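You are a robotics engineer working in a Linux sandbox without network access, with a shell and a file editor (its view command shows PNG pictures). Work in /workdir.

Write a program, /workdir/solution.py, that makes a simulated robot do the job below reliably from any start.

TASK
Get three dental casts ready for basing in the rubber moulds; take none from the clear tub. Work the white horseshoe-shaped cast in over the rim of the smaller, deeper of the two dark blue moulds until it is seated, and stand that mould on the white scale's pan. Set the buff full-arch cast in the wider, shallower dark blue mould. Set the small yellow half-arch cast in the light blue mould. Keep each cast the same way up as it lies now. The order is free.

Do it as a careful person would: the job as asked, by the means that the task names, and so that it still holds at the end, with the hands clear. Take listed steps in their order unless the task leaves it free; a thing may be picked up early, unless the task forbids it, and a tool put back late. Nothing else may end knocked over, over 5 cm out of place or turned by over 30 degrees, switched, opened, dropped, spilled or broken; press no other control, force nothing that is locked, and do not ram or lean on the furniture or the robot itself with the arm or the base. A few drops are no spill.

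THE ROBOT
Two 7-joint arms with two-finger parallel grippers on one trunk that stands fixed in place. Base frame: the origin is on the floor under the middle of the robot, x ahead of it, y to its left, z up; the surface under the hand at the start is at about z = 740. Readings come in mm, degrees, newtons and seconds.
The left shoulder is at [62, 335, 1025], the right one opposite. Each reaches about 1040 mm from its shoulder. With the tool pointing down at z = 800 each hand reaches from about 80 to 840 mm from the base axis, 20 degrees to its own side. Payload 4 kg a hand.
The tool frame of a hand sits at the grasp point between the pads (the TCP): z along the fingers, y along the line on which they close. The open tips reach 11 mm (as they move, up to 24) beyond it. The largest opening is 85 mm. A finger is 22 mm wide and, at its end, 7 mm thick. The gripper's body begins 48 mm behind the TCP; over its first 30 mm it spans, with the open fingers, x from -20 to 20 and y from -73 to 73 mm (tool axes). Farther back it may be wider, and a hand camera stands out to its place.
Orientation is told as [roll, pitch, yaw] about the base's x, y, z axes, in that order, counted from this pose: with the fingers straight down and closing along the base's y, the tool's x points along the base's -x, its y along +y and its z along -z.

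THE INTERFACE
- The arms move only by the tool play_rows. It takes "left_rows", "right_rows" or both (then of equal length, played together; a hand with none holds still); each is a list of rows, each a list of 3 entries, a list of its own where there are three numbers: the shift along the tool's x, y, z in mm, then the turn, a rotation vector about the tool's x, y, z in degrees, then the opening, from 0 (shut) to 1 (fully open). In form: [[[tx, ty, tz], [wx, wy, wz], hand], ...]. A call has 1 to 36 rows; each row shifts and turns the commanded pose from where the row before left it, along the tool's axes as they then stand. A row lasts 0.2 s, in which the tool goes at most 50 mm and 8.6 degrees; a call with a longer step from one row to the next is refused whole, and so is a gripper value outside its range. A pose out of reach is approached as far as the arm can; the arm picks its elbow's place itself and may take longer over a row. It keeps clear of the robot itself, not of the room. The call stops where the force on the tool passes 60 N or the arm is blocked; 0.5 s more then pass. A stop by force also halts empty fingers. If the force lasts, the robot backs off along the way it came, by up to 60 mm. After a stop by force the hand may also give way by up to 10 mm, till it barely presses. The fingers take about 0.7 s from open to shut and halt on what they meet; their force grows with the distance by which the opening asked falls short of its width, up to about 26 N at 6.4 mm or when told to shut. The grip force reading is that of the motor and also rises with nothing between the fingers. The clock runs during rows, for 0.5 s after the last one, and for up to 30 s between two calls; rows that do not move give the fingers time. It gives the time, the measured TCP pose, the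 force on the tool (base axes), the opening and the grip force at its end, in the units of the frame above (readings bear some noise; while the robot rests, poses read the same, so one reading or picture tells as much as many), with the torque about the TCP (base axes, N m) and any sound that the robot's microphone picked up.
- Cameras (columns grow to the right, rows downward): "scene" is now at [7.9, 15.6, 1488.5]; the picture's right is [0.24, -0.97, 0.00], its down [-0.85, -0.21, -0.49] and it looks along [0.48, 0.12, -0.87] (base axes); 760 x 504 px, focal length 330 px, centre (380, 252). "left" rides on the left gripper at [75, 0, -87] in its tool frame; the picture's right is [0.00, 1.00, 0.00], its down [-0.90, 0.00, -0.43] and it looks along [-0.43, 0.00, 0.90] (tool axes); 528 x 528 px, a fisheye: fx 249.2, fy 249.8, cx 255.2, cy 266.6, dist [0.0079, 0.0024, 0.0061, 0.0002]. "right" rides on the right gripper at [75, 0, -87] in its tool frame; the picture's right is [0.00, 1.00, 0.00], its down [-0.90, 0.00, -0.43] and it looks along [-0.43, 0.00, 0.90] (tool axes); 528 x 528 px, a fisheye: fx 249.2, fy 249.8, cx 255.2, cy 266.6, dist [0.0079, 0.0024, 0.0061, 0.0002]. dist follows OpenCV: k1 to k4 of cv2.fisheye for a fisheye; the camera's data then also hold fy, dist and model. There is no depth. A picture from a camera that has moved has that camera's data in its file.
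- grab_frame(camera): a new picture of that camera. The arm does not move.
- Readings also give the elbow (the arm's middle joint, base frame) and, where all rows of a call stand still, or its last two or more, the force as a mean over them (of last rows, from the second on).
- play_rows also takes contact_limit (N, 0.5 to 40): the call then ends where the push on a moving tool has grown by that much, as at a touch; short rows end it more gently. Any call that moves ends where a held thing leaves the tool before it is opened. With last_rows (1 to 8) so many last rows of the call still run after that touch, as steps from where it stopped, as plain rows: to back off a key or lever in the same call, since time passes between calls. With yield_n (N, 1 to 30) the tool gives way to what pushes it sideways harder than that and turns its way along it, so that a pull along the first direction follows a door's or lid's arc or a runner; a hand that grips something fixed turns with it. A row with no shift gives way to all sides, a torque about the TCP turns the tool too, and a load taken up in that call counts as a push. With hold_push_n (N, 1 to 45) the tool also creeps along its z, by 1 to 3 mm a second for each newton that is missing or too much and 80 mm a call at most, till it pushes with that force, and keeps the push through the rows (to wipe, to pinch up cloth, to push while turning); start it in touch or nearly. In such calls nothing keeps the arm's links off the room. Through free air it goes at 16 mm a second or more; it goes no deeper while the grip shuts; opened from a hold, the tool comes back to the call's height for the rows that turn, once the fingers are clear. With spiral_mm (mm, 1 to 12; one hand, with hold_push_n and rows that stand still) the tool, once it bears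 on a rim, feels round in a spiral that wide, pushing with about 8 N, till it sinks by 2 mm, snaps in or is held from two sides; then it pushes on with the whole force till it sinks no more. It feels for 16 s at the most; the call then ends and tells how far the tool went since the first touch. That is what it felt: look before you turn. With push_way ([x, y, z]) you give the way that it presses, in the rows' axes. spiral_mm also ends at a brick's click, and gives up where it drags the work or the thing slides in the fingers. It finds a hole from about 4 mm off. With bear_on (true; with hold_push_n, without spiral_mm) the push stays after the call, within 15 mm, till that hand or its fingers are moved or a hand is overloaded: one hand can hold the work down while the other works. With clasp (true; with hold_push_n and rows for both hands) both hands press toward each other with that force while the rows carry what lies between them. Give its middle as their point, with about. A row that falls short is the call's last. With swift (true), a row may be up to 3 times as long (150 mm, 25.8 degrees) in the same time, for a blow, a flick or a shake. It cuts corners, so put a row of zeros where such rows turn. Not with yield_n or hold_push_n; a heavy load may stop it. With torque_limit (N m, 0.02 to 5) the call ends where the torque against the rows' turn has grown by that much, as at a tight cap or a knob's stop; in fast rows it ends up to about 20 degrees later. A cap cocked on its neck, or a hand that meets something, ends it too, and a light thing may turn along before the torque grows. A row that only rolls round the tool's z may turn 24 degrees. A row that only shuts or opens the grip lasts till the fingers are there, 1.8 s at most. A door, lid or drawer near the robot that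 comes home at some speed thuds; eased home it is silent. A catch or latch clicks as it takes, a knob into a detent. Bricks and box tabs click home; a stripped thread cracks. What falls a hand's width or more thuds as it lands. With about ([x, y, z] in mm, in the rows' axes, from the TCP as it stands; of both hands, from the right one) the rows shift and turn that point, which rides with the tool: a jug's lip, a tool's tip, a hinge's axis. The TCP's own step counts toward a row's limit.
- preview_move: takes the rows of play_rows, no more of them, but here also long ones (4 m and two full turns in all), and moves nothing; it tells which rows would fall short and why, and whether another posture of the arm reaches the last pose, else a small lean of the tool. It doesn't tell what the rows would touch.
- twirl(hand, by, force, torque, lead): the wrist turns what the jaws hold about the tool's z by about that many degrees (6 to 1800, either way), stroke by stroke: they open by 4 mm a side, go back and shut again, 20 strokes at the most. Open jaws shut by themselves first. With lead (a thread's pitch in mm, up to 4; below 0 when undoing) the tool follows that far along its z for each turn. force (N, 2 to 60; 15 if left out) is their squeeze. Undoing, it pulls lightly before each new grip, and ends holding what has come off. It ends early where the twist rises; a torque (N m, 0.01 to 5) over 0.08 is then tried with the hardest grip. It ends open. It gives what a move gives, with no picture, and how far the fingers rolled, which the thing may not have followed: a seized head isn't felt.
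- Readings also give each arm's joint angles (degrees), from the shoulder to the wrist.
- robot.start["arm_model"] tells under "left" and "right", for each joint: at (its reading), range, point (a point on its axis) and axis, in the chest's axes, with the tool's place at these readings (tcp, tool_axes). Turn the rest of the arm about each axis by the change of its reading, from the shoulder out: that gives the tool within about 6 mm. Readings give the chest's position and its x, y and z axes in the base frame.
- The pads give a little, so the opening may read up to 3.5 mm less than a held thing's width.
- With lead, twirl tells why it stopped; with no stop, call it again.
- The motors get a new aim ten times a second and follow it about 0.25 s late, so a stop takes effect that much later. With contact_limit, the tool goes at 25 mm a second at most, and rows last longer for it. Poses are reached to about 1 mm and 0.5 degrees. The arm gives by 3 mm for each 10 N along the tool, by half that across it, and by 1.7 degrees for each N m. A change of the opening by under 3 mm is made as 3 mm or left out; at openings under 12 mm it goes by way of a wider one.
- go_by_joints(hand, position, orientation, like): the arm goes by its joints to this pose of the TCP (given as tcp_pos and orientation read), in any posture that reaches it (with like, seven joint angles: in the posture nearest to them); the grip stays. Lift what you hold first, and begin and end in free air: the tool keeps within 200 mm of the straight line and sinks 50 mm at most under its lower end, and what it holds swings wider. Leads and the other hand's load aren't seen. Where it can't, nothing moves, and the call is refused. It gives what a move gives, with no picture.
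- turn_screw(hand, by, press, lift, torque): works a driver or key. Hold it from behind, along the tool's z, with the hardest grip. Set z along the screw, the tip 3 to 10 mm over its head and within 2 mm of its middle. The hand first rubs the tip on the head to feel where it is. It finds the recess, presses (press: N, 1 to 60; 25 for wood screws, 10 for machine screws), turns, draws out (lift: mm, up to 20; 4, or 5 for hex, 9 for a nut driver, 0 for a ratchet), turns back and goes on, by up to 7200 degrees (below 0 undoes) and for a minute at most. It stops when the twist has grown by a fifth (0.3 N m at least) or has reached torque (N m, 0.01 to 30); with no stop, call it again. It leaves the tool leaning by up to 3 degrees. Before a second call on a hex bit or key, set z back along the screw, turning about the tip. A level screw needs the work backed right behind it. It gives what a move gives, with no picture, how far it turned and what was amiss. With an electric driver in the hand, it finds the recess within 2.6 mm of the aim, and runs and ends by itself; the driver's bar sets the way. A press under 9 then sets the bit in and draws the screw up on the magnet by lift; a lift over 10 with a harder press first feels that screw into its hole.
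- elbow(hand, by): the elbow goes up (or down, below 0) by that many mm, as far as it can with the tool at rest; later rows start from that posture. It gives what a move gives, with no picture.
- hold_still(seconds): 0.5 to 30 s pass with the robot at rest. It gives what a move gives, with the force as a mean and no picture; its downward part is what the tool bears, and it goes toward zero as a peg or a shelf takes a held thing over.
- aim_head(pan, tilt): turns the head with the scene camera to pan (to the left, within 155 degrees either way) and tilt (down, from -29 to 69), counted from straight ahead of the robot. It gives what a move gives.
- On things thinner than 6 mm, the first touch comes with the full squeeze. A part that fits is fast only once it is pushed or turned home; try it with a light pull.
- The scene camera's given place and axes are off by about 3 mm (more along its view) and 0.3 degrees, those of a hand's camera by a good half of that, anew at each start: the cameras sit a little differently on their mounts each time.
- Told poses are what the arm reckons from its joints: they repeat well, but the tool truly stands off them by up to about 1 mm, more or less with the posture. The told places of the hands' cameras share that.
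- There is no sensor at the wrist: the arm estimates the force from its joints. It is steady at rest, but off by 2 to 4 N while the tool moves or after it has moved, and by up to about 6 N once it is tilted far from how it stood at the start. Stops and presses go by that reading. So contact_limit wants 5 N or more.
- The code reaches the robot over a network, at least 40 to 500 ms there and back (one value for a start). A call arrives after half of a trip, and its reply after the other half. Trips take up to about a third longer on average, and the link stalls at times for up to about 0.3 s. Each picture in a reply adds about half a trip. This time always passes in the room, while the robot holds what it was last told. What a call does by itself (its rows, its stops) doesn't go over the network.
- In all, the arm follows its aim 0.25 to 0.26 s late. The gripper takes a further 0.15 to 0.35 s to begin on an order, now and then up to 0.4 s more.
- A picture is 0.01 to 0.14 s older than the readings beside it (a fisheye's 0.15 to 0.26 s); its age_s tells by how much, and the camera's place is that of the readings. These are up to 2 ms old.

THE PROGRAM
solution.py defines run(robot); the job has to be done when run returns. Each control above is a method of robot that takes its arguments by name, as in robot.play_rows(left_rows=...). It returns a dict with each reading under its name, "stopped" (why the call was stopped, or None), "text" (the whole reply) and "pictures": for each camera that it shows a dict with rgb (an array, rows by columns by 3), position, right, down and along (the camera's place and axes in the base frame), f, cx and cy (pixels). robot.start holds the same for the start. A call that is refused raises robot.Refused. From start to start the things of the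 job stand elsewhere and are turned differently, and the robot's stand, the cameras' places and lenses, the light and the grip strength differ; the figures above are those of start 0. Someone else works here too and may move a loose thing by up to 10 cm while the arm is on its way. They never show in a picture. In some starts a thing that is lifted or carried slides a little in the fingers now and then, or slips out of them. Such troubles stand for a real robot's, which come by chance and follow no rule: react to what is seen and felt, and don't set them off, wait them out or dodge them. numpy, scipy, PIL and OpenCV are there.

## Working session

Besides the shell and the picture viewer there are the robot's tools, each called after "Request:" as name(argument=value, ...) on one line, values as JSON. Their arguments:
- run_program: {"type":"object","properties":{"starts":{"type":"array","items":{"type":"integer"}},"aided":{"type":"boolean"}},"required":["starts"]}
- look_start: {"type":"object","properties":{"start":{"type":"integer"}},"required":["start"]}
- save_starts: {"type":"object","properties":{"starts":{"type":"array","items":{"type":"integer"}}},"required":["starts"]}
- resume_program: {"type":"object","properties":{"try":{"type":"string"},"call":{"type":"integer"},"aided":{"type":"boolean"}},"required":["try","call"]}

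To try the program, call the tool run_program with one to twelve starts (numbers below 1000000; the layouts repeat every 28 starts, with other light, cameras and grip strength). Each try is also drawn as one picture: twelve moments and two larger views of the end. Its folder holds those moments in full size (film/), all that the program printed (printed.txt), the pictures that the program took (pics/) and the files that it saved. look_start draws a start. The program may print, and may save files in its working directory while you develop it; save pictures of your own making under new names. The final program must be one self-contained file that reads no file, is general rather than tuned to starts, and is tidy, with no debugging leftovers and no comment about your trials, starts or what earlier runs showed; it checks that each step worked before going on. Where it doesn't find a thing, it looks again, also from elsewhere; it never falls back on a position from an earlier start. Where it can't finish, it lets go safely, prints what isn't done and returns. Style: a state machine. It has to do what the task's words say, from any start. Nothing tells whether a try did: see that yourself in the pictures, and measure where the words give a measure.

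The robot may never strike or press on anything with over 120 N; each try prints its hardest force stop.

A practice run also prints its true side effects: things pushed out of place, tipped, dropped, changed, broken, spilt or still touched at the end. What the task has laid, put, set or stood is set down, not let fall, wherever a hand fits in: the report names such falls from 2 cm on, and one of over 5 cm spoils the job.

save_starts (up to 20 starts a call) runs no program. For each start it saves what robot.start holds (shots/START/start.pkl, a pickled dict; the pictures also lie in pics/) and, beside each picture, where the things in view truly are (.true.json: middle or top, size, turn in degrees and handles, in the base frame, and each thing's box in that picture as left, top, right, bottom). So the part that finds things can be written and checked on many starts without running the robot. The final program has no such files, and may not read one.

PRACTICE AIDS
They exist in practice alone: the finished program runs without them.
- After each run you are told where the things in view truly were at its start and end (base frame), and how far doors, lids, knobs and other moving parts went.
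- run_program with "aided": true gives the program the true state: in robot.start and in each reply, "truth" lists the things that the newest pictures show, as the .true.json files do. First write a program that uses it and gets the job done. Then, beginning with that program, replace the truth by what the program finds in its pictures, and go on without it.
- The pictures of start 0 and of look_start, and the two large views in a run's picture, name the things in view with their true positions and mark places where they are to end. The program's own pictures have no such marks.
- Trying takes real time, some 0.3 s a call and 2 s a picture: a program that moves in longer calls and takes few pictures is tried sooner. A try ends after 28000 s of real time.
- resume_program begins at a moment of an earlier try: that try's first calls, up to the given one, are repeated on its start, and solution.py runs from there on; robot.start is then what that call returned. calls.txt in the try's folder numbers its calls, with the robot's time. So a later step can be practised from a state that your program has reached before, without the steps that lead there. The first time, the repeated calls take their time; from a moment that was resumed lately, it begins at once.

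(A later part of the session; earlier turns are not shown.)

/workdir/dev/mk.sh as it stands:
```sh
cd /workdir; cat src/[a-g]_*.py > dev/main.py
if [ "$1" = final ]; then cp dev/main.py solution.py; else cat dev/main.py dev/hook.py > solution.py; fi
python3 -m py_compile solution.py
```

```bash
cd /workdir && sh dev/mk.sh && cat src/a_geom.py src/b_models.py src/c_vision.py
```

```text
"""Sets three dental casts in their rubber moulds and stands the deep mould on the scale.

Lengths are in mm and angles in degrees, in the robot's base frame.
A thing's pose is [x, y, z of its foot, yaw]; a hand's pose is [x, y, z of the TCP, heading, tilt].
"""
import copy
import functools
import itertools
from collections import Counter, namedtuple

import cv2
import numpy as np
from scipy.spatial.transform import Rotation

BENCH = 740.0


# ---------------------------------------------------------------- geometry

def wrap(angle):
    return (angle + 180.0) % 360.0 - 180.0


def unit(angle):
    return np.array([np.cos(np.radians(angle)), np.sin(np.radians(angle))])


def turn(points, angle):
    c, s = unit(angle)
    return np.asarray(points, float) @ np.array([[c, s], [-s, c]])


def bearing(vector):
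    return np.degrees(np.arctan2(vector[1], vector[0]))


def gap(a, b):
    return float(np.hypot(a[0] - b[0], a[1] - b[1]))


def agree(a, b):
    """Whether two sightings tell of the same pose."""
    return gap(a, b) < 8 and abs(wrap(a[3] - b[3])) < 12


def compose(frame, local):
    """The pose that `local` has when it is told in `frame`."""
    return np.array([*(frame[:2] + turn(local[:2], frame[3])), frame[2] + local[2], wrap(frame[3] + local[3])])


def relative(frame, pose):
    """`pose` as told in `frame`."""
    return np.array([*turn(pose[:2] - frame[:2], -frame[3]), pose[2] - frame[2], wrap(pose[3] - frame[3])])


def raised(pose, by):
    pose = np.array(pose, float)
    pose[2] += by
    return pose


def at_height(points, z):
    return np.c_[np.asarray(points, float), np.full(len(points), float(z))]


def circle(x, y, radius, n=12):
    return np.array([x, y]) + radius * unit(np.arange(n) * 360.0 / n).T


def tool_axes(heading, tilt):
    """Tool axes as columns. The camera is on the side of `heading`; `tilt` leans the fingers that way."""
    (ch, sh), (ct, st) = unit(heading), unit(tilt)
    return np.array([[ch * ct, sh, ch * st], [sh * ct, -ch, sh * st], [st, 0.0, -ct]])


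def tip_reach(opening):
    """How far the finger tips stand out beyond the TCP at this opening."""
    return np.sqrt(57.15 ** 2 - (opening / 2 - 5) ** 2) - 32.15


def project(pic, points):
    d = np.asarray(points, float) - np.asarray(pic['position'])
    x, y, z = (d @ np.asarray(pic[axis]) for axis in ('right', 'down', 'along'))
    if pic.get('model') == 'fisheye':
        r = np.hypot(x, y) + 1e-9
        theta = np.arctan2(r, z)
        scale = theta * np.polyval([*pic['dist'][::-1], 1.0], theta ** 2) / r
    else:
        scale = 1.0 / np.maximum(z, 1e-3)
    return np.stack([pic['f'] * scale * x + pic['cx'], pic.get('fy', pic['f']) * scale * y + pic['cy']], -1)


# ---------------------------------------------------------------- the things of the job

# A hold: the point between the pads, the direction of closing, the heights of the finger tips and of the contact
# over the thing's foot, its width there, the opening to come in with, a cost, and the steepest tilt of the hand.
Hold = namedtuple('Hold', 'x y direction low touch width opening cost steepest', defaults=(0, 40))


class Shape:
    """A thing as convex parts in its own frame (z up from its foot), each drawn in one shade from -1 to 1."""

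    def __init__(self, name, cue, outline, height, parts, least_score, floor=0.0, rim=0.0):
        self.name, self.cue, self.height, self.least_score = name, cue, height, least_score
        self.floor, self.rim = floor, rim
        self.outline = np.array(outline, float)
        self.bed = 0.96 * self.outline      # what is set in or on it has to lie within this
        self.yaws = (0.0, 180.0)            # the middle of the yaws that it may have, and their spread
        self.holds = []
        self.high_holds = []                # further holds for when a rim is in the way
        self.silhouette = None              # how a cast shows inside a mould
        self.roll, self.tumbles = 0.0, []   # how far it has rolled over, and the other ways in which it can lie
        self.marks = None                   # the ends of a row of teeth, or of the number, on its upper side
        self.perch = None                   # the stand-in for a cast that leans on this mould's rim
        self.points = np.vstack([points for points, _ in parts])
        self.radius = float(np.linalg.norm(self.points[:, :2], axis=1).max())
        ends = np.cumsum([len(points) for points, _ in parts])
        self.parts = [(slice(end - len(points), end), shade) for end, (points, shade) in zip(ends, parts)]

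    def placed(self, pose, points=None):
        points = self.points if points is None else points
        return np.c_[turn(points[:, :2], pose[3]), points[:, 2]] + pose[:3]

    def hull(self, pose):
        return self.placed(pose, prism(self.outline, 0, self.height))

    def spans(self, pose, polygon, points):
        """Whether all the points lie within that polygon of the thing at this pose."""
        local = turn(np.asarray(points)[:, :2] - pose[:2], -pose[3])
        return all(cv2.pointPolygonTest(polygon.astype(np.float32), point, False) > 0 for point in local.tolist())


def prism(outline, low, high, taper=1.0):
    return np.vstack([at_height(np.array(outline) * taper, low), at_height(outline, high)])


def mirrored(half):
    half = np.array(half, float)
    return np.vstack([half, half[::-1] * [-1, 1]])


def rubber_mould(name, outline, height, parts, floor, rim):
    shape = Shape(name, 'blue', outline, height, parts, 0.3, floor, rim)
    disc = circle(0, 0, 32)
    shape.perch = Shape('leaning cast', 'pale', disc, rim + 30, [(prism(disc, 0, rim + 30), 1)], np.inf)
    shape.perch.holds = [Hold(x, 0, direction, rim + 3, rim + 9, 60, 85, cost, 25) for x, direction, cost
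                         in ((3, 90, 0), (15, 90, 1), (3, 55, 1.5), (3, 125, 1.5), (0, 0, 2))]
    return shape


def dark_mould(name, half_rim, floor, height):
    rim = mirrored(half_rim)
    return rubber_mould(name, rim, height, [(prism(rim, 0, height, 0.925), 1)], floor, height)


def light_mould():
    rim = np.array([(-45.5, 22.5), (-14.5, 34), (43, 7.5), (26, -30), (3, -33.5), (-37, -18)])
    parts = [(prism(rim, 0, 17, 0.94), 1)]
    along = unit(bearing(rim[2] - rim[1]))
    for middle, z, radius in ((48.5, 19, 15), (7, 18.5, 7)):
        disc = circle(middle, z, radius)
        ear = np.c_[rim[1] + disc[:, :1] * along, disc[:, 1]]
        parts.append((np.vstack([ear, ear + [*turn(3 * along, -90), 0]]), 1))
    return rubber_mould('light blue mould', rim, 33, parts, 4, 17)


def plaster_cast(name, cue, outline, height, parts, least_score, solid, rolls):
    shape = Shape(name, cue, outline, height, parts, least_score)
    shape.silhouette = Shape(name, 'pale', outline, height, solid, 0.18)
    shape.tumbles = [overturned(shape, side, roll) for side, roll in rolls]
    return shape


def overturned(cast, side, roll):
    """The cast as it lies when it has rolled by this angle toward that side of it, which becomes its +x."""
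    solid = cast.silhouette
    foot = at_height(cast.outline, 5)
    along = turn(cast.outline, -side)[:, 1]
    points = solid.placed([0, 0, 0, -side], np.vstack([solid.points, foot[[along.argmax(), along.argmin()]]]))
    points[:, ::2] = turn(points[:, ::2], -roll)
    points -= [(points[:, 0].min() + points[:, 0].max()) / 2, 0, points[:, 2].min()]
    outline = cv2.convexHull(points[:, :2].astype(np.float32))[:, 0]
    width, length, height = np.ptp(points, axis=0)
    parts = [(points[part], 1) for part, _ in solid.parts]
    if cast.cue == 'relief':
        halo = at_height(circle(0, 0, 4, 6), 0)
        parts = [((part[:, None] + halo).reshape(-1, 3), -0.7) for part, _ in parts] + parts
    lying = Shape(cast.name, cast.cue, outline, height, parts, cast.least_score)
    x, y, z = points[-2:].mean(0)
    by_ends = Hold(x, y, bearing(points[-2] - points[-1]), max(z - 10, 2.5), z, length, min(length + 18, 85), 1)
    lying.roll = roll
    lying.holds = [by_ends, Hold(0, 0, 0, by_ends.low, by_ends.low + 6.5, width, width + 10, 1)]
    lying.high_holds = [by_ends._replace(low=max(by_ends.low, 14), touch=max(z, 18), cost=0)]
    return lying


def buff_cast():
    foot = np.array([(-12, 28.5), (2.5, 27), (16, 18.5), (25.5, 1), (30, -18.5), (27, -28.5), (22.5, -29.5),
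                     (16, -24.5), (7.5, -14), (-6.5, -20), (-14.5, -23.5), (-25.5, -18.5), (-30.5, -6), (-29, 8),
                     (-20.5, 21.5)])
    teeth = [(-20, -11, 24, 4.8), (-18.5, -3.5, 24.5, 4.8), (-17, 3.5, 24.5, 3.9), (-15, 8.5, 25, 3.4),
             (-10.5, 14, 25.5, 3), (-6.5, 15.5, 27, 2.5), (14.5, 7, 25.5, 3.5), (18, 2, 25.5, 3),
             (20.5, -4, 24.5, 3.4), (22.5, -9.5, 24.5, 3.4), (24, -17, 23.5, 4.8), (26, -24.5, 24.5, 4.3)]
    pieces = [foot[i] for i in ([0, 1, 2, 3, 8, 12, 13, 14], [3, 4, 5, 6, 7, 8], [8, 9, 10, 11, 12])]
    parts = [(prism(piece, 0, 7), 1) for piece in pieces]
    parts += [(prism(circle(x, y, r, 8), 6, z), 1) for x, y, z, r in teeth]
    parts.append((np.vstack([prism(circle(x, y, 3, 8), 6, 17) for x, y in ((-6.5, 16.5), (4, 17), (14, 8))]), 1))
    gums = [(np.vstack([at_height(piece, 7), at_height(0.83 * piece + (2, -2.5), 17)]), 1) for piece in pieces]
    rolls = [(-108, 108), (30, 99), (156, 115), (66, 118), (-156, 102), (114, 118), (72, 178)]
    shape = plaster_cast('buff cast', 'yellow', foot, 28, parts, 0.25, parts + gums, rolls)
    shape.marks = at_height([(15, 6), (25.5, -22)], 24)
    return shape


def yellow_cast():
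    foot = np.array([(2, 32), (12, 26.5), (14, 17), (12.5, 0), (16, -24.5), (11, -31.5), (-1, -28.5), (-10, -18.5),
                     (-14.5, -9), (-17, 5.5), (-10.5, 24)])
    parts = [(prism(foot[i], 0, 10.5), 1) for i in ([0, 1, 2, 3, 9, 10], [3, 4, 5, 6, 7, 8, 9])]
    teeth = [(-6, 16.5, 20, 4.5), (-9, 1, 20.5, 4), (-6, -14.5, 21, 3)]
    parts.append((np.vstack([prism(circle(x, y, r, 8), 10, z) for x, y, z, r in teeth]), 1))
    shape = plaster_cast('yellow cast', 'yellow', foot, 22, parts, 0.25, parts, [(0, 156), (0, 80), (180, 110)])
    shape.marks = at_height([(4, 8), (7.5, 21)], 10.5)
    return shape


def white_cast():
    """White on a white bench, so drawn by its shading: dark flanks, a bright base and bright crowns."""
    outer = mirrored([(31, 26), (32, 11.5), (29, -3.5), (23.5, -14), (12, -25.5)])
    inner = mirrored([(19, 28.5), (16.5, 16.5), (13, 5), (9.5, -1.5), (7, -5)])
    teeth = [(-25, 14.5, 22, 5.8), (-23.6, 4, 22, 5.8), (-18.6, -3.7, 22, 3), (-13, -16.7, 22.5, 3),
             (-7.6, -20, 23, 2.3), (25.5, 15, 21.5, 5.8), (23.7, 4.7, 21.5, 5.8), (20, -3.3, 21, 3.4),
             (16.5, -9.4, 21, 3.4), (14, -15.7, 23.5, 3), (8.2, -19, 23, 2.3), (3.2, -21.3, 23.5, 2.3)]
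    across = (outer - inner) / np.linalg.norm(outer - inner, axis=1)[:, None]
    ends = np.zeros_like(outer)
    ends[[0, -1], 1] = 3

    def band(a, b, low, high, shade):
        return [(prism(np.vstack([a[i:i + 2], b[i:i + 2]]), low, high), shade) for i in range(len(a) - 1)]

    parts = band(outer + 4 * across + ends, inner - 4 * across + ends, 0, 6.5, -0.7)
    parts += band(outer, inner, 8.5, 8.5, 0.85) + band(outer - 5.5 * across, inner + 4 * across, 14.5, 14.5, 0.15)
    parts += [(prism(circle(x, y, r, 8), z - 5, z - 2), -0.5) for x, y, z, r in teeth]
    parts += [(at_height(circle(x, y, r - 1, 8), z), 0.85) for x, y, z, r in teeth]
    solid = band(outer, inner, 0, 9, 1) + [(prism(circle(x, y, r, 8), 9, z), 1) for x, y, z, r in teeth]
    outline = np.vstack([outer + 2 * across, inner[::-1]])
    shape = plaster_cast('white cast', 'relief', outline, 24, parts, 0.18, solid, [(-90, 177)])
    shape.marks = at_height([(25.5, 15), (16, -11)], 21.5)
    return shape


def scale():
    """Known by its tare button and by its display, which is the origin and lies on the robot's side."""
    display = [(-30, -12), (30, -12), (30, 12), (-30, 12)]
    parts = [(at_height(display, 18), 0.8), (at_height(circle(55, 0, 9), 19), 1)]
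    shape = Shape('scale', 'ink', mirrored([(85, -24), (85, 196)]), 18, parts, 0.32, 18, 18)
    shape.bed, shape.yaws = mirrored([(70, 34), (70, 174)]), (-90.0, 70.0)
    return shape


SURE = 1.3      # a score this many times a shape's least one leaves no doubt
WHITE, BUFF, YELLOW, LIGHT, SCALE = white_cast(), buff_cast(), yellow_cast(), light_mould(), scale()
DEEP = dark_mould('deep mould', [(25.5, 37.5), (38, 30.5), (41, -2), (24, -28), (0, -37)], 3, 28)
WIDE = dark_mould('wide mould', [(30, 44), (45, 36), (48, -2.5), (29, -33), (0, -44)], 4, 20)

MOULDS, CASTS = (LIGHT, WIDE, DEEP), (BUFF, YELLOW, WHITE)

WHITE.holds = [Hold(0, 12, 0, 14, 19, 61, 80), Hold(0, -16, 90, 2.5, 6, 32, 50, 3, 10)]
BUFF.holds = [Hold(-4, -1, 22, 13, 20, 52, 74), Hold(2, -16, -14, 14, 19, 60, 80, 0.2),
              Hold(4, -9, 150, 11.5, 18, 65, 84, 0.2), Hold(8.5, -3.5, 130, 12.5, 18, 63.5, 84, 0.4),
              Hold(-2, -5, 22, 2.5, 5, 56, 74), Hold(0, -11, 5, 2.5, 5, 59, 76), Hold(-3, -2, 42, 2.5, 5, 56, 74),
              Hold(-4.5, 1, 60, 2.5, 5, 54, 74, 1.5)]
YELLOW.holds = [Hold(-1, 2, 0, 2.5, 5, 33, 50), Hold(6.5, 0, 98, 2.5, 5, 65, 82, 2)]
DEEP.holds = [Hold(0, 0, 90, 10, 25, 74.5, 85), Hold(8, 2, 69, 10, 25, 78.5, 85, 5),
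              Hold(-8, 2, 111, 10, 25, 78.5, 85, 5), Hold(0, 3, 0, 10, 25, 82, 85, 12)]
PRESSES = [Hold(0, 4, 0, 22, 22, 42, 42), Hold(3, -20, 0, 23.5, 23.5, 12, 12)]

# A seat: the pose at which a thing fits, a cost, and the hold that would bring a finger down on the mould's ears.
Seat = namedtuple('Seat', 'pose cost barred', defaults=(0, None))
# A task: what goes onto what, and the seats for it, each with its x, y and yaw in the target's frame.
Task = namedtuple('Task', 'thing target seats')
TASKS = [
    Task(YELLOW, LIGHT, [Seat((-5.5, -2.5, 69), 0, YELLOW.holds[1]), Seat((-3.5, 2, -130), 2, YELLOW.holds[0])]),
    Task(BUFF, WIDE, [Seat((0.5, 4, -170)), Seat((-4, -0.5, 170), 0.5), Seat((2.5, 3.5, -150), 0.5),
                      Seat((3, 2, -130), 1), Seat((6, 3, -110), 1), Seat((7, 3, -90), 1), Seat((-4, 5.5, 0), 1),
                      Seat((-4, 7.5, 30), 0.5), Seat((-4, 7, 45), 0.5), Seat((-3, 6, 70), 0.3), Seat((0, 2, 90), 0.5)]),
    Task(WHITE, DEEP, [Seat((0, 1.8, 0))]),
    Task(DEEP, SCALE, [Seat((0, 104, yaw)) for yaw in range(-180, 180, 15)]),
]


# ---------------------------------------------------------------- seeing

def hand_boxes(opening):
    """The fingers and the palm as boxes in the tool frame: (x, y, z) ranges."""
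    tip, half = tip_reach(opening), opening / 2
    boxes = []
    for side in (1, -1):
        boxes += [((-11, 11), (side * half, side * (half + 7)), (tip - 12, tip)),
                  ((-11, 11), (side * half, side * (half + 14)), (tip - 38, tip - 12)),
                  ((-20, 20), (side * (half - 4), side * (half + 31)), (tip - 70, tip - 42))]
    return boxes + [((-22, 22), (-50, 50), (-78, -58))]


def box_points(box, pitch):
    axes = [np.linspace(a, b, int(abs(b - a) / pitch) + 2) for a, b in box]
    return np.stack(np.meshgrid(*axes), -1).reshape(-1, len(box))


class Photo:
    """A picture with the mask of what is neither the robot's own hand nor outside the lens."""

    def __init__(self, pic, arm=None):
        self.pic = pic
        self.eye = np.array(pic['position'], float)
        self.rgb = pic['rgb'].astype(np.float32)
        self.clear = np.zeros(self.rgb.shape[:2], np.uint8)
        if arm is None:
            self.clear[3:-3, 3:-3] = 255
            return
        cv2.circle(self.clear, (round(pic['cx']), round(pic['cy'])), round(1.12 * pic['f']), 255, -1)
        self.clear[round(pic['cy'] + 0.56 * pic['f']):] = 0
        for box in hand_boxes(arm.width):
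            corners = project(pic, arm.tcp + box_points(box, 12) @ arm.axes.T)
            cv2.fillConvexPoly(self.clear, cv2.convexHull(corners.round().astype(np.int32)), 0)
        self.clear = cv2.erode(self.clear, np.ones((7, 7), np.uint8))

    def ray(self, pose):
        """The change of this pose for each mm that it rises along its line of sight."""
        return np.append((pose[:3] - self.eye) / (pose[2] - self.eye[2]), 0.0)

    def cover(self, points):
        hull = cv2.convexHull(project(self.pic, points).clip(-2000, 3000).round().astype(np.int32))
        return cv2.fillConvexPoly(np.zeros_like(self.clear), hull, 255)

    def masked(self, mask):
        photo = copy.copy(self)
        photo.clear = self.clear & mask
        return photo

    def within(self, points):
        """The same photo with only the solid that these points span left clear."""
        return self.masked(self.cover(points))

    def without(self, points):
        """The same photo with the solid that these points span masked out."""
        return self.masked(~cv2.dilate(self.cover(points), np.ones((9, 9), np.uint8)))


class Patch:
    """A square of a photo, resampled as it falls on a level plane: columns along x, rows along y."""

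    def __init__(self, photo, middle, z, half, density):
        self.eye, self.z, self.density = photo.eye, z, density
        self.size = int(2 * half * density)
        self.corner = np.array(middle[:2], float) - half
        x, y = np.meshgrid(*(c + np.arange(self.size) / density for c in self.corner))
        uv = project(photo.pic, np.stack([x, y, np.full_like(x, z)], -1)).astype(np.float32)
        self.rgb = cv2.remap(photo.rgb, uv, None, cv2.INTER_CUBIC).clip(1, 255)
        self.clear = cv2.remap(photo.clear, uv, None, cv2.INTER_NEAREST).astype(np.float32) / 255
        depth = self.eye[2] - z
        spread = (x - self.eye[0]) ** 2 + (y - self.eye[1]) ** 2 + depth ** 2
        self.weight = (self.clear * photo.pic['f'] * depth / spread).astype(np.float32)

    def blur(self, image, mm):
        return cv2.GaussianBlur(image, (0, 0), mm * self.density)

    def mean(self, image, mm):
        """The local mean over the clear pixels."""
        return self.blur(image * self.clear, mm) / (self.blur(self.clear, mm) + 1e-4)

    def cue(self, kind):
        """How much each pixel speaks for a colour, for print or for a raised detail: -1 to 1."""
        light = np.log(self.rgb.mean(2))
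        if kind == 'relief':
            return np.tanh((self.mean(light, 0.5) - self.mean(light, 2.5)) / 0.06)
        if kind == 'ink':
            paper = cv2.morphologyEx(self.mean(light, 1.5), cv2.MORPH_CLOSE, np.ones((int(40 * self.density),) * 2))
            return np.clip((paper - self.mean(light, 0.7) - 0.11) / 0.07, -1, 1)
        r, g, b = cv2.split(self.blur(self.rgb, 0.5))
        blue, yellow = (b - r) / (b + r + 10), (g - b) / (g + b + 10)
        if kind == 'cyan':
            return np.clip(((g - r) / (g + r + 10) - 0.17) / 0.08, -1, 1)
        if kind == 'pale':
            return np.clip((0.2 - blue) / 0.15, -1, 1)
        grey = (np.abs(blue) < 0.2) & (self.clear > 0)
        if grey.sum() < 50:
            grey = np.ones_like(grey)
        if kind == 'blue':
            return np.clip((blue - np.median(blue[grey]) - 0.15) / 0.1, -1, 1)
        yellow -= np.median(yellow[grey])
        strongest = np.clip(self.blur(yellow * self.clear, 5).max(), 0.09, 0.16)    # cameras differ in saturation
        return np.clip((yellow / strongest - 0.38) / 0.31, -1, 1)

    def pixels(self, points):
        ray = points - self.eye
        spot = self.eye[:2] + ray[:, :2] * ((self.z - self.eye[2]) / ray[:, 2])[:, None]
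        return (spot - self.corner) * self.density

    def draw(self, shape, pose):
        """The shape at pose (x, y, z of its foot, yaw) as this patch would show it."""
        pixels = (16 * self.pixels(shape.placed(pose))).round().astype(np.int32)
        image = np.full((self.size, self.size), 128, np.uint8)
        for part, shade in shape.parts:
            cv2.fillConvexPoly(image, cv2.convexHull(pixels[part]), int(128 + 127 * shade), cv2.LINE_AA, 4)
        return image.astype(np.float32) - 128

    def edges(self, image):
        return image - self.blur(image, 3.0)


def climb(merit, start, steps, halvings=3):
    """Pattern search for the greatest merit."""
    best, value = np.array(start, float), merit(start)
    for scale_down in range(halvings + 1):
        for _ in range(12):
            before = value
            for move in np.diag(steps)[np.nonzero(steps)] / 2 ** scale_down:
                for trial in (best + move, best - move):
                    trial_value = merit(trial)
                    if trial_value > value:
                        best, value = trial, trial_value
                        break
            if value == before:
                break
    return best


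def best_views(shape, photos, pose):
    """The photos, three at most, that show a thing at this place most sharply."""
    z = pose[2] + 0.6 * shape.height
    views = [(float(Patch(photo, pose, z, shape.radius + 15, 0.2).weight.mean()), photo) for photo in photos]
    views.sort(key=lambda view: -view[0])
    return [photo for weight, photo in views[:3] if weight > 0.4 * views[0][0]]


def locate(shape, photo, guess, shift, swing=None, density=1.5, free_height=False):
    """Fits the shape within `shift` mm and `swing` degrees of the guess. Gives its pose and a score up to 1."""
    guess = np.array(guess, float)
    if swing is None:
        guess[3], swing = shape.yaws
    margin = int(shift * density)
    half = shape.radius + 0.6 * shape.height + 8 + shift
    patch = Patch(photo, guess, guess[2] + 0.6 * shape.height, half, density)
    cue = patch.cue(shape.cue)
    cue = (cue - patch.mean(cue, 8.0)) * patch.weight
    field = patch.edges(cue)

    def merit(pose):
        return float(np.vdot(patch.draw(shape, pose), field))

    starts = []
    core = np.s_[margin:patch.size - margin]
    for yaw in guess[3] + np.arange(-swing, swing + 1, min(7.5, 350 / shape.radius)):
        pose = np.array([*guess[:3], yaw])
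        _, value, _, where = cv2.minMaxLoc(cv2.matchTemplate(field, patch.draw(shape, pose)[core, core], cv2.TM_CCORR))
        pose[:2] += (np.array(where) - margin) / density
        starts.append((value, pose))
    starts.sort(key=lambda start: -start[0])
    rivals = [pose for _, pose in starts if abs(wrap(pose[3] - starts[0][1][3])) > 25][:1]
    fits = [climb(merit, pose, [1.0, 1.0, 0.0, 3.0]) for pose in [starts[0][1]] + rivals]
    pose = max(fits, key=merit)
    if free_height:
        ray = photo.ray(raised(pose, 0.6 * shape.height))
        fits = [climb(merit, pose + dz * ray, [0.5, 0.5, 0.0, 1.0], 1) for dz in np.arange(-10, 10.1, 2)]
        pose = max(fits, key=lambda fit: merit(fit) * (1 - abs(fit[2] - guess[2]) / 60))
    pose[3] = wrap(pose[3])
    drawn = patch.edges(patch.draw(shape, pose))
    seen = max(np.vdot(np.abs(drawn), patch.weight), 0.4 * np.abs(drawn).sum() * patch.weight.max(), 1e-6)
    return pose, float(np.vdot(drawn, cue) / seen)


def follow(shape, before, start, after, guess):
    """Tracks a load by its own fine detail from one photo to a later one. Gives its pose and a likeness up to 1."""
    body = shape.silhouette or shape
    points = at_height(box_points([(-shape.radius, shape.radius)] * 2, 1.0), 0.8 * shape.height)

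    def detail(photo):
        light = np.log(photo.rgb.mean(2) + 1)
        return np.tanh((cv2.GaussianBlur(light, (0, 0), 0.9) - cv2.GaussianBlur(light, (0, 0), 2.5)) / 0.03)

    def sample(image, photo, pose):
        pixels = project(photo.pic, shape.placed(pose, points)).astype(np.float32)
        return cv2.remap(image, pixels[None], None, cv2.INTER_LINEAR)[0]

    def likeness(pose):
        seen = sample(field, after, pose) * on_body
        return float(pattern @ seen / (np.linalg.norm(pattern) * np.linalg.norm(seen) + 1e-6))

    covered = np.max([before.cover(body.placed(start)[part]) for part, _ in body.parts], 0)
    on_body = sample(covered & before.clear, before, start) == 255
    pattern, field = sample(detail(before), before, start) * on_body, detail(after)
    pose = max((climb(likeness, raised(guess, dz), [1.0, 1.0, 1.0, 2.0]) for dz in (0, -4, -8)), key=likeness)
    ray = after.ray(raised(pose, 0.8 * shape.height))
    pose = max((climb(likeness, pose + dz * ray, [0.25, 0.25, 0.0, 0.5], 1) for dz in range(-5, 6)), key=likeness)
    return pose, likeness(pose)


def legibility(cast, photo, pose):
    """What speaks for the cast being right way up, as a score: fine dark strokes where its teeth or number belong."""
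    ends = cast.placed(pose, cast.marks)
    patch = Patch(photo, ends.mean(0), ends[0, 2], 22, 2.0)
    strokes = cv2.morphologyEx(patch.blur(np.log(patch.rgb.mean(2)), 0.45), cv2.MORPH_BLACKHAT, np.ones((9, 9)))
    strip = cv2.line(np.zeros_like(patch.clear), *patch.pixels(ends).round().astype(int).tolist(), 1, 9) * patch.clear
    return float(np.clip(7 * (strokes[strip > 0].mean() - 0.042), -0.2, 0.12)) if strip.sum() > 100 else 0.0


def recognise(shape, photo, guess, shift):
    """Fits each way in which the thing can lie, and gives the best with its pose and score."""
    upright = shape, *locate(shape, photo, guess, shift)
    if not shape.tumbles:
        return upright
    rival = max(((lying, *locate(lying, photo, guess, shift)) for lying in shape.tumbles), key=lambda fit: fit[2])
    return rival if rival[2] > upright[2] + legibility(shape, photo, upright[1]) else upright


def shows_through(mould, photo, pose):
    """For a mould that the load hides: whether its blue shows at this pose, and nowhere just outside it."""
    patch = Patch(photo, pose, pose[2] + mould.rim, mould.radius + 20, 1.0)
    blue = (patch.cue('blue') > 0) & (patch.clear > 0)
    away = cv2.distanceTransform((patch.draw(mould, pose) <= 0).astype(np.uint8), cv2.DIST_L2, 3)
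    return blue[away == 0].sum() > 400 and blue[(away > 4) & (away < 9)].sum() < 20


def overhang(mould, photo, guess):
    """Where something pale lies across a mould's rim: its middles over the mouth and over the rim, if there is any."""
    pose, score = locate(mould, photo, guess, 10, 5)
    patch = Patch(photo, pose, pose[2] + mould.rim, mould.radius + 8, 1.5)
    light = patch.rgb.mean(2)
    pale = (patch.cue('pale') > 0) & (patch.clear > 0) & (light > 0.3 * np.percentile(light, 90))
    corners = [patch.pixels(mould.placed(pose, at_height(0.98 * mould.outline, mould.rim))).round().astype(np.int32)]
    blank = np.zeros(pale.shape, np.uint8)
    rim, mouth = cv2.polylines(blank.copy(), corners, True, 1), cv2.fillPoly(blank, corners, 1)
    pale = cv2.erode(pale.astype(np.uint8), np.ones((7, 7)))
    if score < mould.least_score or (pale * rim).sum() < 14 * patch.density:
        return None
    middles = [np.argwhere(pale * mask).mean(0)[::-1] / patch.density for mask in (mouth, rim)]
    return turn(patch.corner + middles - pose[:2], -pose[3])


def identify(shape, photos, guess):
    """Looks for the shape around the guess in the photos that show that place best, and averages what they tell."""
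    views = best_views(shape, photos, guess)
    fits = [locate(shape, photo, guess, 30, density=0.75) for photo in views[:2]]
    pose, score = max(fits, key=lambda fit: fit[1], default=(np.array(guess, float), 0.0))
    if score < shape.least_score or len(views) == 1:
        return pose, score
    fits = sorted((locate(shape, photo, pose, 10, 5) for photo in views), key=lambda fit: -fit[1])
    offsets = [relative(pose, fit) for fit, score in fits if score >= 0.7 * fits[0][1]] or [np.zeros(4)]
    return compose(pose, np.mean(offsets, 0)), (fits[0][1] + fits[1][1]) / 2
```

```bash
cd /workdir && cat src/d_bench.py src/e_arm.py
```

```text
class Chart:
    """Several photos fused into one plan of the bench, to pick out places worth a closer comparison."""

    MIDDLE, HALF, DENSITY = (640.0, 120.0), 520.0, 0.5

    def __init__(self, photos, z, strip=slice(None)):
        self.patches = [Patch(photo, self.MIDDLE, z, self.HALF, self.DENSITY) for photo in photos]
        self.on_bench = np.zeros_like(self.patches[0].clear)
        self.on_bench[:, strip] = 1
        self.grid = self.patches[0]
        self.blue = self.fuse(lambda patch: patch.cue('blue').clip(0, 1))
        self.yellow = self.fuse(lambda patch: patch.cue('yellow').clip(0, 1))
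        self.light = self.fuse(self.brightness)
        self.detail = self.fuse(self.corners)

    @classmethod
    def cells(cls, points):
        """The (column, row) of the plan for each point."""
        cells = (np.asarray(points)[..., :2] - cls.MIDDLE + cls.HALF) * cls.DENSITY
        return cells.round().astype(np.int32).clip(0, int(2 * cls.HALF * cls.DENSITY) - 1)

    @classmethod
    def fill_disc(cls, plan, middle, radius, value):
        return cv2.circle(plan, cls.cells(middle).tolist(), int(radius * cls.DENSITY), value, -1)

    def fuse(self, measure):
        weights = [patch.weight ** 2 for patch in self.patches]
        return sum(measure(patch) * w for patch, w in zip(self.patches, weights)) / (sum(weights) + 1e-3)

    @staticmethod
    def brightness(patch):
        light = patch.rgb.mean(2)
        return light / np.percentile(light[patch.weight >= 0.3 * patch.weight.max()], 65)

    @staticmethod
    def corners(patch):
        """Strong where the shading changes in every direction, as on teeth, and not along lines."""
        light = np.log(patch.rgb.mean(2))
        light = np.clip(patch.mean(light, 1.5) - patch.mean(light, 6), -0.15, 0.15)
        return np.sqrt(cv2.cornerMinEigenVal(light, 9).clip(0))

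    @staticmethod
    def green(patch):
        r, g, b = cv2.split(patch.blur(patch.rgb, 2))
        tint = np.log(g / np.sqrt(r * b))
        return (tint - patch.mean(tint, 40)).clip(0, 0.06) * patch.cue('ink').clip(0, 1)

    def peaks(self, field, spread, floor, count):
        field, found = self.grid.blur((field * self.on_bench).astype(np.float32), spread), []
        while len(found) < count:
            _, value, _, where = cv2.minMaxLoc(field)
            if value <= floor:
                break
            found.append(self.grid.corner + np.array(where) / self.DENSITY)
            cv2.circle(field, where, int(45 * self.DENSITY), 0, -1)
        return found

    def spots(self, shape):
        if shape.cue == 'blue':
            return self.peaks(self.blue, 20, 0.15, 10)
        if shape.cue == 'yellow':
            return self.peaks(self.yellow, 14, 0.2, 10)
        marked = np.maximum(np.maximum(self.yellow, self.blue), self.light < 0.5)
        plain = 1 - cv2.dilate(marked.astype(np.float32), np.ones((5, 5)))
        if shape is SCALE:
            return self.peaks(self.fuse(self.green) * plain, 14, 0.001, 6)
        return self.peaks(self.detail * plain, 16, 0.0, 10)


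class Terrain:
    """Heights over the bench, also widened by two margins, and the cost of running points into them."""

    MARGINS = ((0, 40.0), (6, 6.0), (14, 1.5))
    # The bench lamp: left of this y and above this z it leans out from the wall, by up to so much.
    LAMP_SIDE, LAMP_LOW, LAMP_REACH = 245.0, 955.0, 162.0

    def __init__(self, heights, edge, wall):
        discs = [cv2.getStructuringElement(cv2.MORPH_ELLIPSE, (2 * int(mm * Chart.DENSITY) + 1,) * 2)
                 for mm, _ in self.MARGINS]
        self.layers = np.dstack([cv2.dilate(heights, disc) for disc in discs]) + BENCH
        self.weights = np.array([weight for _, weight in self.MARGINS])
        self.edge, self.wall = edge, wall

    def under(self, points):
        columns, rows = Chart.cells(points).T
        return self.layers[rows, columns]

    def hazard(self, points):
        """How bad a place this is for a load to fall: 0 over the bare bench, 1 over other things, more at the edge."""
        brink = np.clip((self.edge + 40 - points[:, 0].mean()) / 12, 0, 8)
        return float((self.under(points)[:, 1] > BENCH).any() + brink)

    def clash(self, points):
        tops = self.under(points)
        depth = np.clip((tops - points[:, 2:] + 2) / 10, 0, 1) * (tops > BENCH)
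        x, y, z = points.T
        lamp = (y > self.LAMP_SIDE) & (x > self.wall - np.minimum(0.75 * (z - self.LAMP_LOW), self.LAMP_REACH))
        return float(self.weights @ (depth.max(0) + 0.02 * depth.sum(0))) + 100.0 * lamp.any()


class Room:
    """What is known of the bench: the poses of the job's things and the clutter around them."""

    TUB_RADIUS, TUB_HEIGHT = 88.0, 70.0
    CROWDED_SIDE = 470.0    # left of this y stand boxes and tools, so a fit there has to be the more convincing

    def __init__(self):
        self.poses = {}
        self.lying = {shape: shape for shape in (SCALE, *MOULDS, *CASTS)}   # which way up each was last seen
        self.ruled_out = []
        self.tub = self.clutter = self.strip = None
        self.plain = None       # where the bench shows nothing but things that have been found

    def study(self, photos):
        """Finds the clutter, and every thing of the job that the photos show."""
        self.strip = self.find_strip(Chart(photos, BENCH))
        self.tub = self.find_tub(Chart(photos, BENCH + 40, self.strip))
        self.clutter = self.carve(photos)
        self.clutter[:, :self.strip.start + 3] = 0
        self.clutter[:, self.strip.stop:] = 1000
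        if self.tub is not None:
            Chart.fill_disc(self.clutter, self.tub, self.TUB_RADIUS, self.TUB_HEIGHT)
        chart, known = Chart(photos, BENCH + 15, self.strip), self.poses
        seated = {task.thing: relative(known[task.target], known[task.thing]) for task in TASKS if self.in_place(task)}
        self.poses, self.lying = {}, {shape: shape for shape in self.lying}
        for group in ((SCALE,), MOULDS, CASTS):
            for task in TASKS:
                if task.thing in group and task.target in MOULDS and task.target in self.poses:
                    if self.spot_inside(task.thing, task.target, photos) and task.thing in seated:
                        self.poses[task.thing] = compose(self.poses[task.target], seated[task.thing])
            fits = [(shape, *fit) for shape in group if shape not in self.poses
                    for fit in self.candidates(shape, photos, chart, known.get(shape))]
            for shape, lying, pose, _ in sorted(fits, key=lambda fit: -fit[-1]):
                if shape not in self.poses and self.vacant(shape, pose):
                    self.poses[shape], self.lying[shape] = pose, lying
            if SCALE in known:      # what is set on the scale may hide its display
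                self.poses.setdefault(SCALE, known[SCALE])
        for cast in [cast for cast in CASTS if cast in self.poses and not self.well_fitted(cast)]:
            self.spot_leaning(cast, photos, self.props(cast))
        for cast in [cast for cast in CASTS if cast not in self.poses]:
            self.spot_leaning(cast, photos, MOULDS)
        self.plain = (chart.grid.blur(chart.detail, 6) < 0.03).astype(np.uint8)
        for shape in set(self.poses) - {SCALE}:
            Chart.fill_disc(self.plain, self.poses[shape], shape.radius + 20, 1)

    def candidates(self, shape, photos, chart, last_seen=None):
        """Where the thing may be: how it lies there, its pose, and a merit that favours the right way up."""
        spots = chart.spots(shape) + ([] if last_seen is None else [last_seen[:2]])
        fits = []
        for spot, lying in itertools.product(itertools.filterfalse(self.in_tub, spots), (shape, *shape.tumbles)):
            pose, score = identify(lying, photos, [*spot, self.footing(shape, spot), 0.0])
            merit = score / shape.least_score - max(pose[1] - self.CROWDED_SIDE, 0) / 150
            wrong = any(shape is thing and gap(pose, where) < 20 for thing, where in self.ruled_out)
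            needed = 1.0 if lying is shape and last_seen is not None and agree(pose, last_seen) else SURE
            if merit > needed and not wrong and not self.in_tub(pose):
                fits.append((lying, pose, merit + 0.35 * (lying is shape)))
        return fits

    def spot(self, shape, photo):
        """Measures a thing in a close photo, also if it has been moved a little. Tells whether it was there."""
        for base in MOULDS:
            if self.lying[shape] is base.perch:
                return self.spot(base, photo)
        inside = shape is WHITE and DEEP in self.props(WHITE) and self.spot_inside(WHITE, DEEP, [photo])
        found = (inside and legibility(WHITE, photo, self.poses[WHITE]) >= 0) or self.spot_around(shape, photo)
        if shape not in CASTS or (found and self.well_fitted(shape)):
            return found
        return self.spot_leaning(shape, [photo], self.props(shape)) or found

    def well_fitted(self, cast):
        """Whether the model that fits this cast can be trusted: a large cast that leans on a rim has none."""
        seated = any(task.thing is cast and self.in_place(task) for task in TASKS)
        return seated or cast is YELLOW or self.lying[cast].roll > 0

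    def spot_around(self, shape, photo):
        """Fits a thing at its known place, or else nearby. Tells whether it was there."""
        guess = self.poses[shape]
        lying, pose, score = recognise(shape, photo, [*guess[:2], self.footing(shape, guess), 0.0], 16)
        if score < SURE * shape.least_score:
            fits = [fit for fit in self.candidates(shape, [photo], Chart([photo], BENCH + 15, self.strip), guess)
                    if self.vacant(shape, fit[1]) and gap(fit[1], guess) < 135]
            if fits:
                _, rough, _ = max(fits, key=lambda fit: fit[-1])
                lying, pose, score = recognise(shape, photo, [*rough[:2], self.footing(shape, rough), 0.0], 10)
            elif not agree(pose, guess):
                return False
        if score > shape.least_score:
            self.shift(shape, pose, lying)
        return score > shape.least_score

    def spot_leaning(self, cast, photos, bases):
        """Finds a cast that leans on one of these moulds by the rim that it hides. Tells whether it does."""
        taken = [lying for other, lying in self.lying.items() if other is not cast]
        for base in bases:
            if base in MOULDS and base in self.poses and base.perch not in taken:
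                pose = self.poses[base]
                views = [overhang(base, photo, pose) for photo in best_views(base, photos, pose)[:2]]
                views = [view for view in views if view is not None]
                if views:
                    middle, outer = np.mean(views, 0)
                    self.shift(cast, compose(pose, [*middle, 0, bearing(outer)]), base.perch)
                    return True
        return False

    def spot_inside(self, cast, base, photos):
        """Measures a cast against the blue of its mould. Tells whether it was there."""
        for photo in best_views(base, photos, self.poses[base])[:2]:
            frame, _ = locate(base, photo, self.poses[base], 10, 5)
            mouth = base.placed(frame, at_height(0.88 * base.outline, base.rim))
            pose, score = locate(cast.silhouette, photo.within(mouth), raised(frame, base.floor), 16)
            if score > cast.silhouette.least_score:
                self.shift(cast, compose(self.poses[base], relative(frame, pose)))
                return True
        return False

    def shift(self, shape, pose, lying=None):
        """Notes a thing's new pose and how it lies; what stands in or on it goes along."""
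        for rider in self.riders(shape):
            self.poses[rider] = compose(pose, relative(self.poses[shape], self.poses[rider]))
        self.poses[shape], self.lying[shape] = pose, lying or shape

    def riders(self, shape):
        direct = [task.thing for task in TASKS if task.target is shape and self.in_place(task)]
        direct += [cast for cast, lying in self.lying.items() if lying is shape.perch]
        return direct + [rider for thing in direct for rider in self.riders(thing)]

    def in_place(self, task):
        if not {task.thing, task.target} <= set(self.poses) or self.lying[task.thing] is not task.thing:
            return False
        pose, base = self.poses[task.thing], self.poses[task.target]
        level = abs(pose[2] - base[2] - task.target.floor) < 2
        return level and task.target.spans(base, task.target.bed, task.thing.hull(pose))

    def props(self, shape):
        """The moulds, or the scale, that this thing lies partly in or on."""
        points = self.lying[shape].hull(self.poses[shape])
        bases = (SCALE,) + (MOULDS if shape in CASTS else ())
        return tuple(base for base in bases if base in self.poses
                     and any(base.spans(self.poses[base], 0.96 * base.outline, [point]) for point in points))

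    def in_tub(self, point):
        return self.tub is not None and gap(point, self.tub) < self.TUB_RADIUS

    def vacant(self, shape, pose):
        group = MOULDS if shape in MOULDS else CASTS if shape in CASTS else ()
        return all(gap(pose, self.poses[other]) > 30 for other in group if other is not shape and other in self.poses)

    def footing(self, shape, point):
        """The height at which this thing would stand at that place."""
        z = BENCH
        for base in () if shape is SCALE else (SCALE,) + (MOULDS if shape in CASTS else ()):
            if base in self.poses and base.spans(self.poses[base], base.outline, [point]):
                z = max(z, self.poses[base][2] + base.floor)
        return z

    @staticmethod
    def find_tub(chart):
        """The tub is the one heap of yellow scraps with something light blue among them."""
        cyan = chart.fuse(lambda patch: patch.cue('cyan').clip(0, 1))
        yellow, cyan = chart.grid.blur(chart.yellow, 35), chart.grid.blur(cyan, 35)
        heap = chart.peaks(yellow * ((cyan > 0.08 * yellow) & (cyan < 0.8 * yellow)), 10, 0.25, 1)
        return heap[0] if heap else None

    @staticmethod
    def find_strip(chart):
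        """The plan's columns from the bench's front edge to the wall: both are long, straight steps in brightness."""
        (near, right), (middle, left), (far, _) = Chart.cells([(180, -250), (640, 420), (1080, 0)])
        light = cv2.medianBlur(np.log(chart.light[right:left] + 0.05).astype(np.float32), 5)
        rise = np.median(light[:, 6:] - light[:, :-6], axis=0)
        return slice(near + 3 + int(rise[near:middle].argmax()), middle + 3 + int(rise[middle:far].argmin()))

    @staticmethod
    def carve(photos):
        """A cell counts as filled up to the height at which all photos still show something dark and not blue."""
        heights = np.zeros((int(Chart.HALF * Chart.DENSITY),) * 2, np.float32)
        grounded = None
        for z in (18, 30, 42, 54, 66, 80, 95, 115, 135):
            dark, seen = 0.0, 0.0
            for photo in photos:
                patch = Patch(photo, Chart.MIDDLE, BENCH + z - 7, Chart.HALF, Chart.DENSITY / 2)
                red, blue, top = patch.rgb[..., 0], patch.rgb[..., 2], patch.rgb.max(2)
                around = cv2.medianBlur(top.astype(np.uint8), 45)
                dark += ((top < 0.66 * around) & (blue - red < 0.35 * blue + 6)) * patch.clear
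                seen += patch.clear
            grounded = dark > 0.45 * seen if grounded is None else grounded
            filled = cv2.medianBlur((grounded & (dark > 0.81 * seen) & (seen >= 2)).astype(np.uint8), 3)
            for contour in cv2.findContours(filled, cv2.RETR_EXTERNAL, cv2.CHAIN_APPROX_SIMPLE)[0]:
                if 6 < cv2.contourArea(contour):
                    cv2.fillPoly(heights, [cv2.convexHull(contour) if z > 42 else contour], z)
        return cv2.resize(heights, None, fx=2, fy=2, interpolation=cv2.INTER_NEAREST)

    def heights(self, *left_out):
        heights = self.clutter.copy()
        for shape, pose in self.poses.items():
            if shape is not SCALE:
                near = Chart.fill_disc(np.zeros_like(heights), pose, shape.radius, 1)
                heights[(near > 0) & (heights < 45)] = 0
        left_out += tuple(rider for shape in left_out if shape is not SCALE for rider in self.riders(shape))
        for shape, pose in self.poses.items():
            if shape not in left_out:
                hull = self.lying[shape].hull(pose)
                cover = cv2.fillConvexPoly(np.zeros_like(heights), cv2.convexHull(Chart.cells(hull)), 1)
                heights = np.maximum(heights, cover * np.float32(hull[:, 2].max() - BENCH))
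        return heights

    def terrain(self, *left_out):
        edge, wall = Chart.MIDDLE[0] - Chart.HALF + np.array([self.strip.start, self.strip.stop]) / Chart.DENSITY
        return Terrain(self.heights(*left_out), edge, wall)

    def free_spots(self, thing, arms, count):
        """Clear places on the bench to set a thing down for a new grip, best first."""
        bare = self.plain & (self.heights(thing) == 0)
        bare[:, :self.strip.start] = 0
        clearance = cv2.distanceTransform(bare, cv2.DIST_L2, 5) / Chart.DENSITY
        ranked = []
        for point in itertools.product(range(360, 700, 20), range(-160, 340, 20)):
            column, row = Chart.cells(point)
            if clearance[row, column] > thing.radius + 20:
                reach = max(gap(point, arm.shoulder) for arm in arms)
                ranked.append((min(clearance[row, column], 100) - 0.25 * abs(reach - 660), point))
        spots = []
        for _, point in sorted(ranked, reverse=True):
            if all(gap(point, spot) > 70 for spot in spots):
                spots.append(point)
        return spots[:count]


# ---------------------------------------------------------------- moving

class Setback(Exception):
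    """A step did not work out."""


REAR_BOXES = [((-38, 38), (-45, 45), (-150, -80)),    # the gripper's base
              ((38, 96), (-14, 14), (-114, -82)),     # the hand camera
              ((-45, 78), (-47, 47), (-190, -150)),   # the wrist's vision module
              ((-50, 50), (-50, 50), (-360, -190))]   # the wrist


@functools.lru_cache(None)
def hand_points(opening):
    return np.vstack([box_points(box, 11) for box in hand_boxes(opening)] + [box_points(box, 30) for box in REAR_BOXES])


def hand_at(pose, opening):
    """Points that fill the hand at this pose."""
    return pose[:3] + hand_points(round(opening)) @ tool_axes(*pose[3:]).T


def excess(value, limit, unit_size):
    return (max(value - limit, 0.0) / unit_size) ** 2


class Arm:
    UPPER, FORE, HAND = 420.8, 314.4, 310.0
    LEVEL = np.diag([-1.0, 1.0, -1.0])
    FULL = 85.0

    def __init__(self, robot, side):
        self.robot, self.side = robot, side
        self.sign = 1 if side == 'left' else -1
        self.shoulder = np.array([60.0, 330.0 * self.sign, 1025.0])
        self.rest = np.array([340.0, 470.0 * self.sign, 1000.0, 26.5 * self.sign, 0.0])
        self.opening = self.FULL
        self.lost = False       # whether the load has left the fingers since they last moved
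        self.read(robot.start)

    def read(self, reply):
        self.tcp = np.array(reply[self.side + '_tcp_pos'], float)
        self.axes = Rotation.from_euler('xyz', reply[self.side + '_orientation'], degrees=True).as_matrix() @ self.LEVEL
        self.width = float(reply[self.side + '_grip_width'])
        self.joints = reply[self.side + '_joint angles']
        self.pose = np.array([*self.tcp, bearing(self.axes[:, 1]) + 90, np.degrees(np.arcsin(self.axes[2, 0]))])

    def strain(self, pose):
        """What this pose costs the arm with its elbow up: infinite out of reach, at a joint limit or a singularity."""
        axes = tool_axes(*pose[3:])
        wrist = pose[:3] - self.HAND * axes[:, 2] - self.shoulder
        span = np.linalg.norm(wrist)
        if not 250 < span < 727:
            return np.inf
        lift = np.arcsin(wrist[2] / span) + np.arccos((self.UPPER ** 2 + span ** 2 - self.FORE ** 2)
                                                      / (2 * self.UPPER * span))
        out = wrist[:2] / np.hypot(*wrist[:2])
        forearm = (wrist - self.UPPER * np.array([*(np.cos(lift) * out), np.sin(lift)])) / self.FORE
        fx, fy, fz = forearm @ axes
        bend = np.degrees(np.arccos(np.clip(fz, -1, 1)))
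        spin = abs(np.degrees(np.arctan2(fy, fx)))
        twist = np.degrees(np.arccos(np.clip([-out[1], out[0], 0] @ axes @ [fy, -fx, 0] / np.hypot(fx, fy), -1, 1)))
        if not 12 < bend < 112 or spin > 166 or twist > 105:
            return np.inf
        across = -self.sign * pose[1]
        return (excess(span, 695, 14) + excess(-bend, -32, 7) + excess(spin, 115, 22) + excess(twist, 55, 20)
                + excess(across, 240, 30))

    def facing(self, pose):
        """The pose with its heading counted so that the wrist never turns through its stop."""
        azimuth = bearing(pose[:2] - self.shoulder[:2])
        return np.array([*pose[:3], azimuth + wrap(pose[3] - azimuth), pose[4]])

    def between(self, poses, mm, degrees):
        """Evenly spaced poses along straight legs, without the first."""
        steps = []
        for a, b in zip(poses, poses[1:]):
            a, b = self.facing(a), self.facing(b)
            count = int(max(np.linalg.norm(b[:3] - a[:3]) / mm, np.linalg.norm(b[3:] - a[3:]) / degrees)) + 1
            steps += list(np.linspace(a, b, count + 1)[1:])
        return steps

    def play(self, rows, **limits):
        for first in range(0, len(rows), 36):
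            reply = self.robot.play_rows(**{self.side + '_rows': rows[first:first + 36]}, **limits)
            self.read(reply)
            if reply['stopped']:
                self.lost |= 'left the tool' in reply['stopped'] and self.opening == 0
                return reply['stopped']
        return None

    def still(self, count):
        return [[[0.0] * 3, [0.0] * 3, self.opening / self.FULL] for _ in range(count)]

    def rows(self, poses, step):
        rows, tcp, axes = [], self.tcp, self.axes
        for pose in self.between([self.pose, *poses], step, 7.5):
            turned = tool_axes(*pose[3:])
            rotation = Rotation.from_matrix(axes.T @ turned).as_rotvec(degrees=True)
            rows.append([((pose[:3] - tcp) @ axes).tolist(), rotation.tolist(), self.opening / self.FULL])
            tcp, axes = pose[:3], turned
        return rows

    def go(self, *poses, step=40.0):
        """Moves through the poses in free air and comes to rest at the last."""
        stopped = self.play(self.rows(poses, step) + self.still(1))
        if stopped and self.opening > 0 and 'left the tool' in stopped:
            stopped = self.play(self.rows(poses[-1:], step) + self.still(1))
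        if stopped:
            raise Setback(f'the {self.side} arm was stopped: {stopped}')
        if np.linalg.norm(self.tcp - poses[-1][:3]) > 12 or abs(wrap(self.pose[3] - poses[-1][3])) > 6:
            raise Setback(f'the {self.side} arm fell short of its goal')

    def feel(self, pose, force):
        """Moves slowly toward the pose till something pushes back. Gives how far above it the hand ended."""
        self.play(self.rows([pose], 4.0), contact_limit=force)
        return self.tcp[2] - pose[2]

    def set_opening(self, opening):
        self.opening, self.lost = min(opening, self.FULL), False
        self.play(self.still(2))

    def contorted(self):
        return self.joints[1] < 0 or self.joints[5] < 5 or abs(self.joints[2]) > 100 or abs(self.joints[4]) > 120

    def home(self):
        """Goes to the rest pose by the joints, which also restores the elbow-up posture."""
        orientation = Rotation.from_matrix(tool_axes(*self.rest[3:]) @ self.LEVEL).as_euler('xyz', degrees=True)
        self.read(self.robot.go_by_joints(hand=self.side, position=self.rest[:3].tolist(),
                                          orientation=orientation.tolist(), like=[-self.rest[3], 15, 0, 100, 0, 65, 0]))

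    def photo(self):
        return Photo(self.robot.grab_frame(camera=self.side)['pictures'][self.side], self)
```

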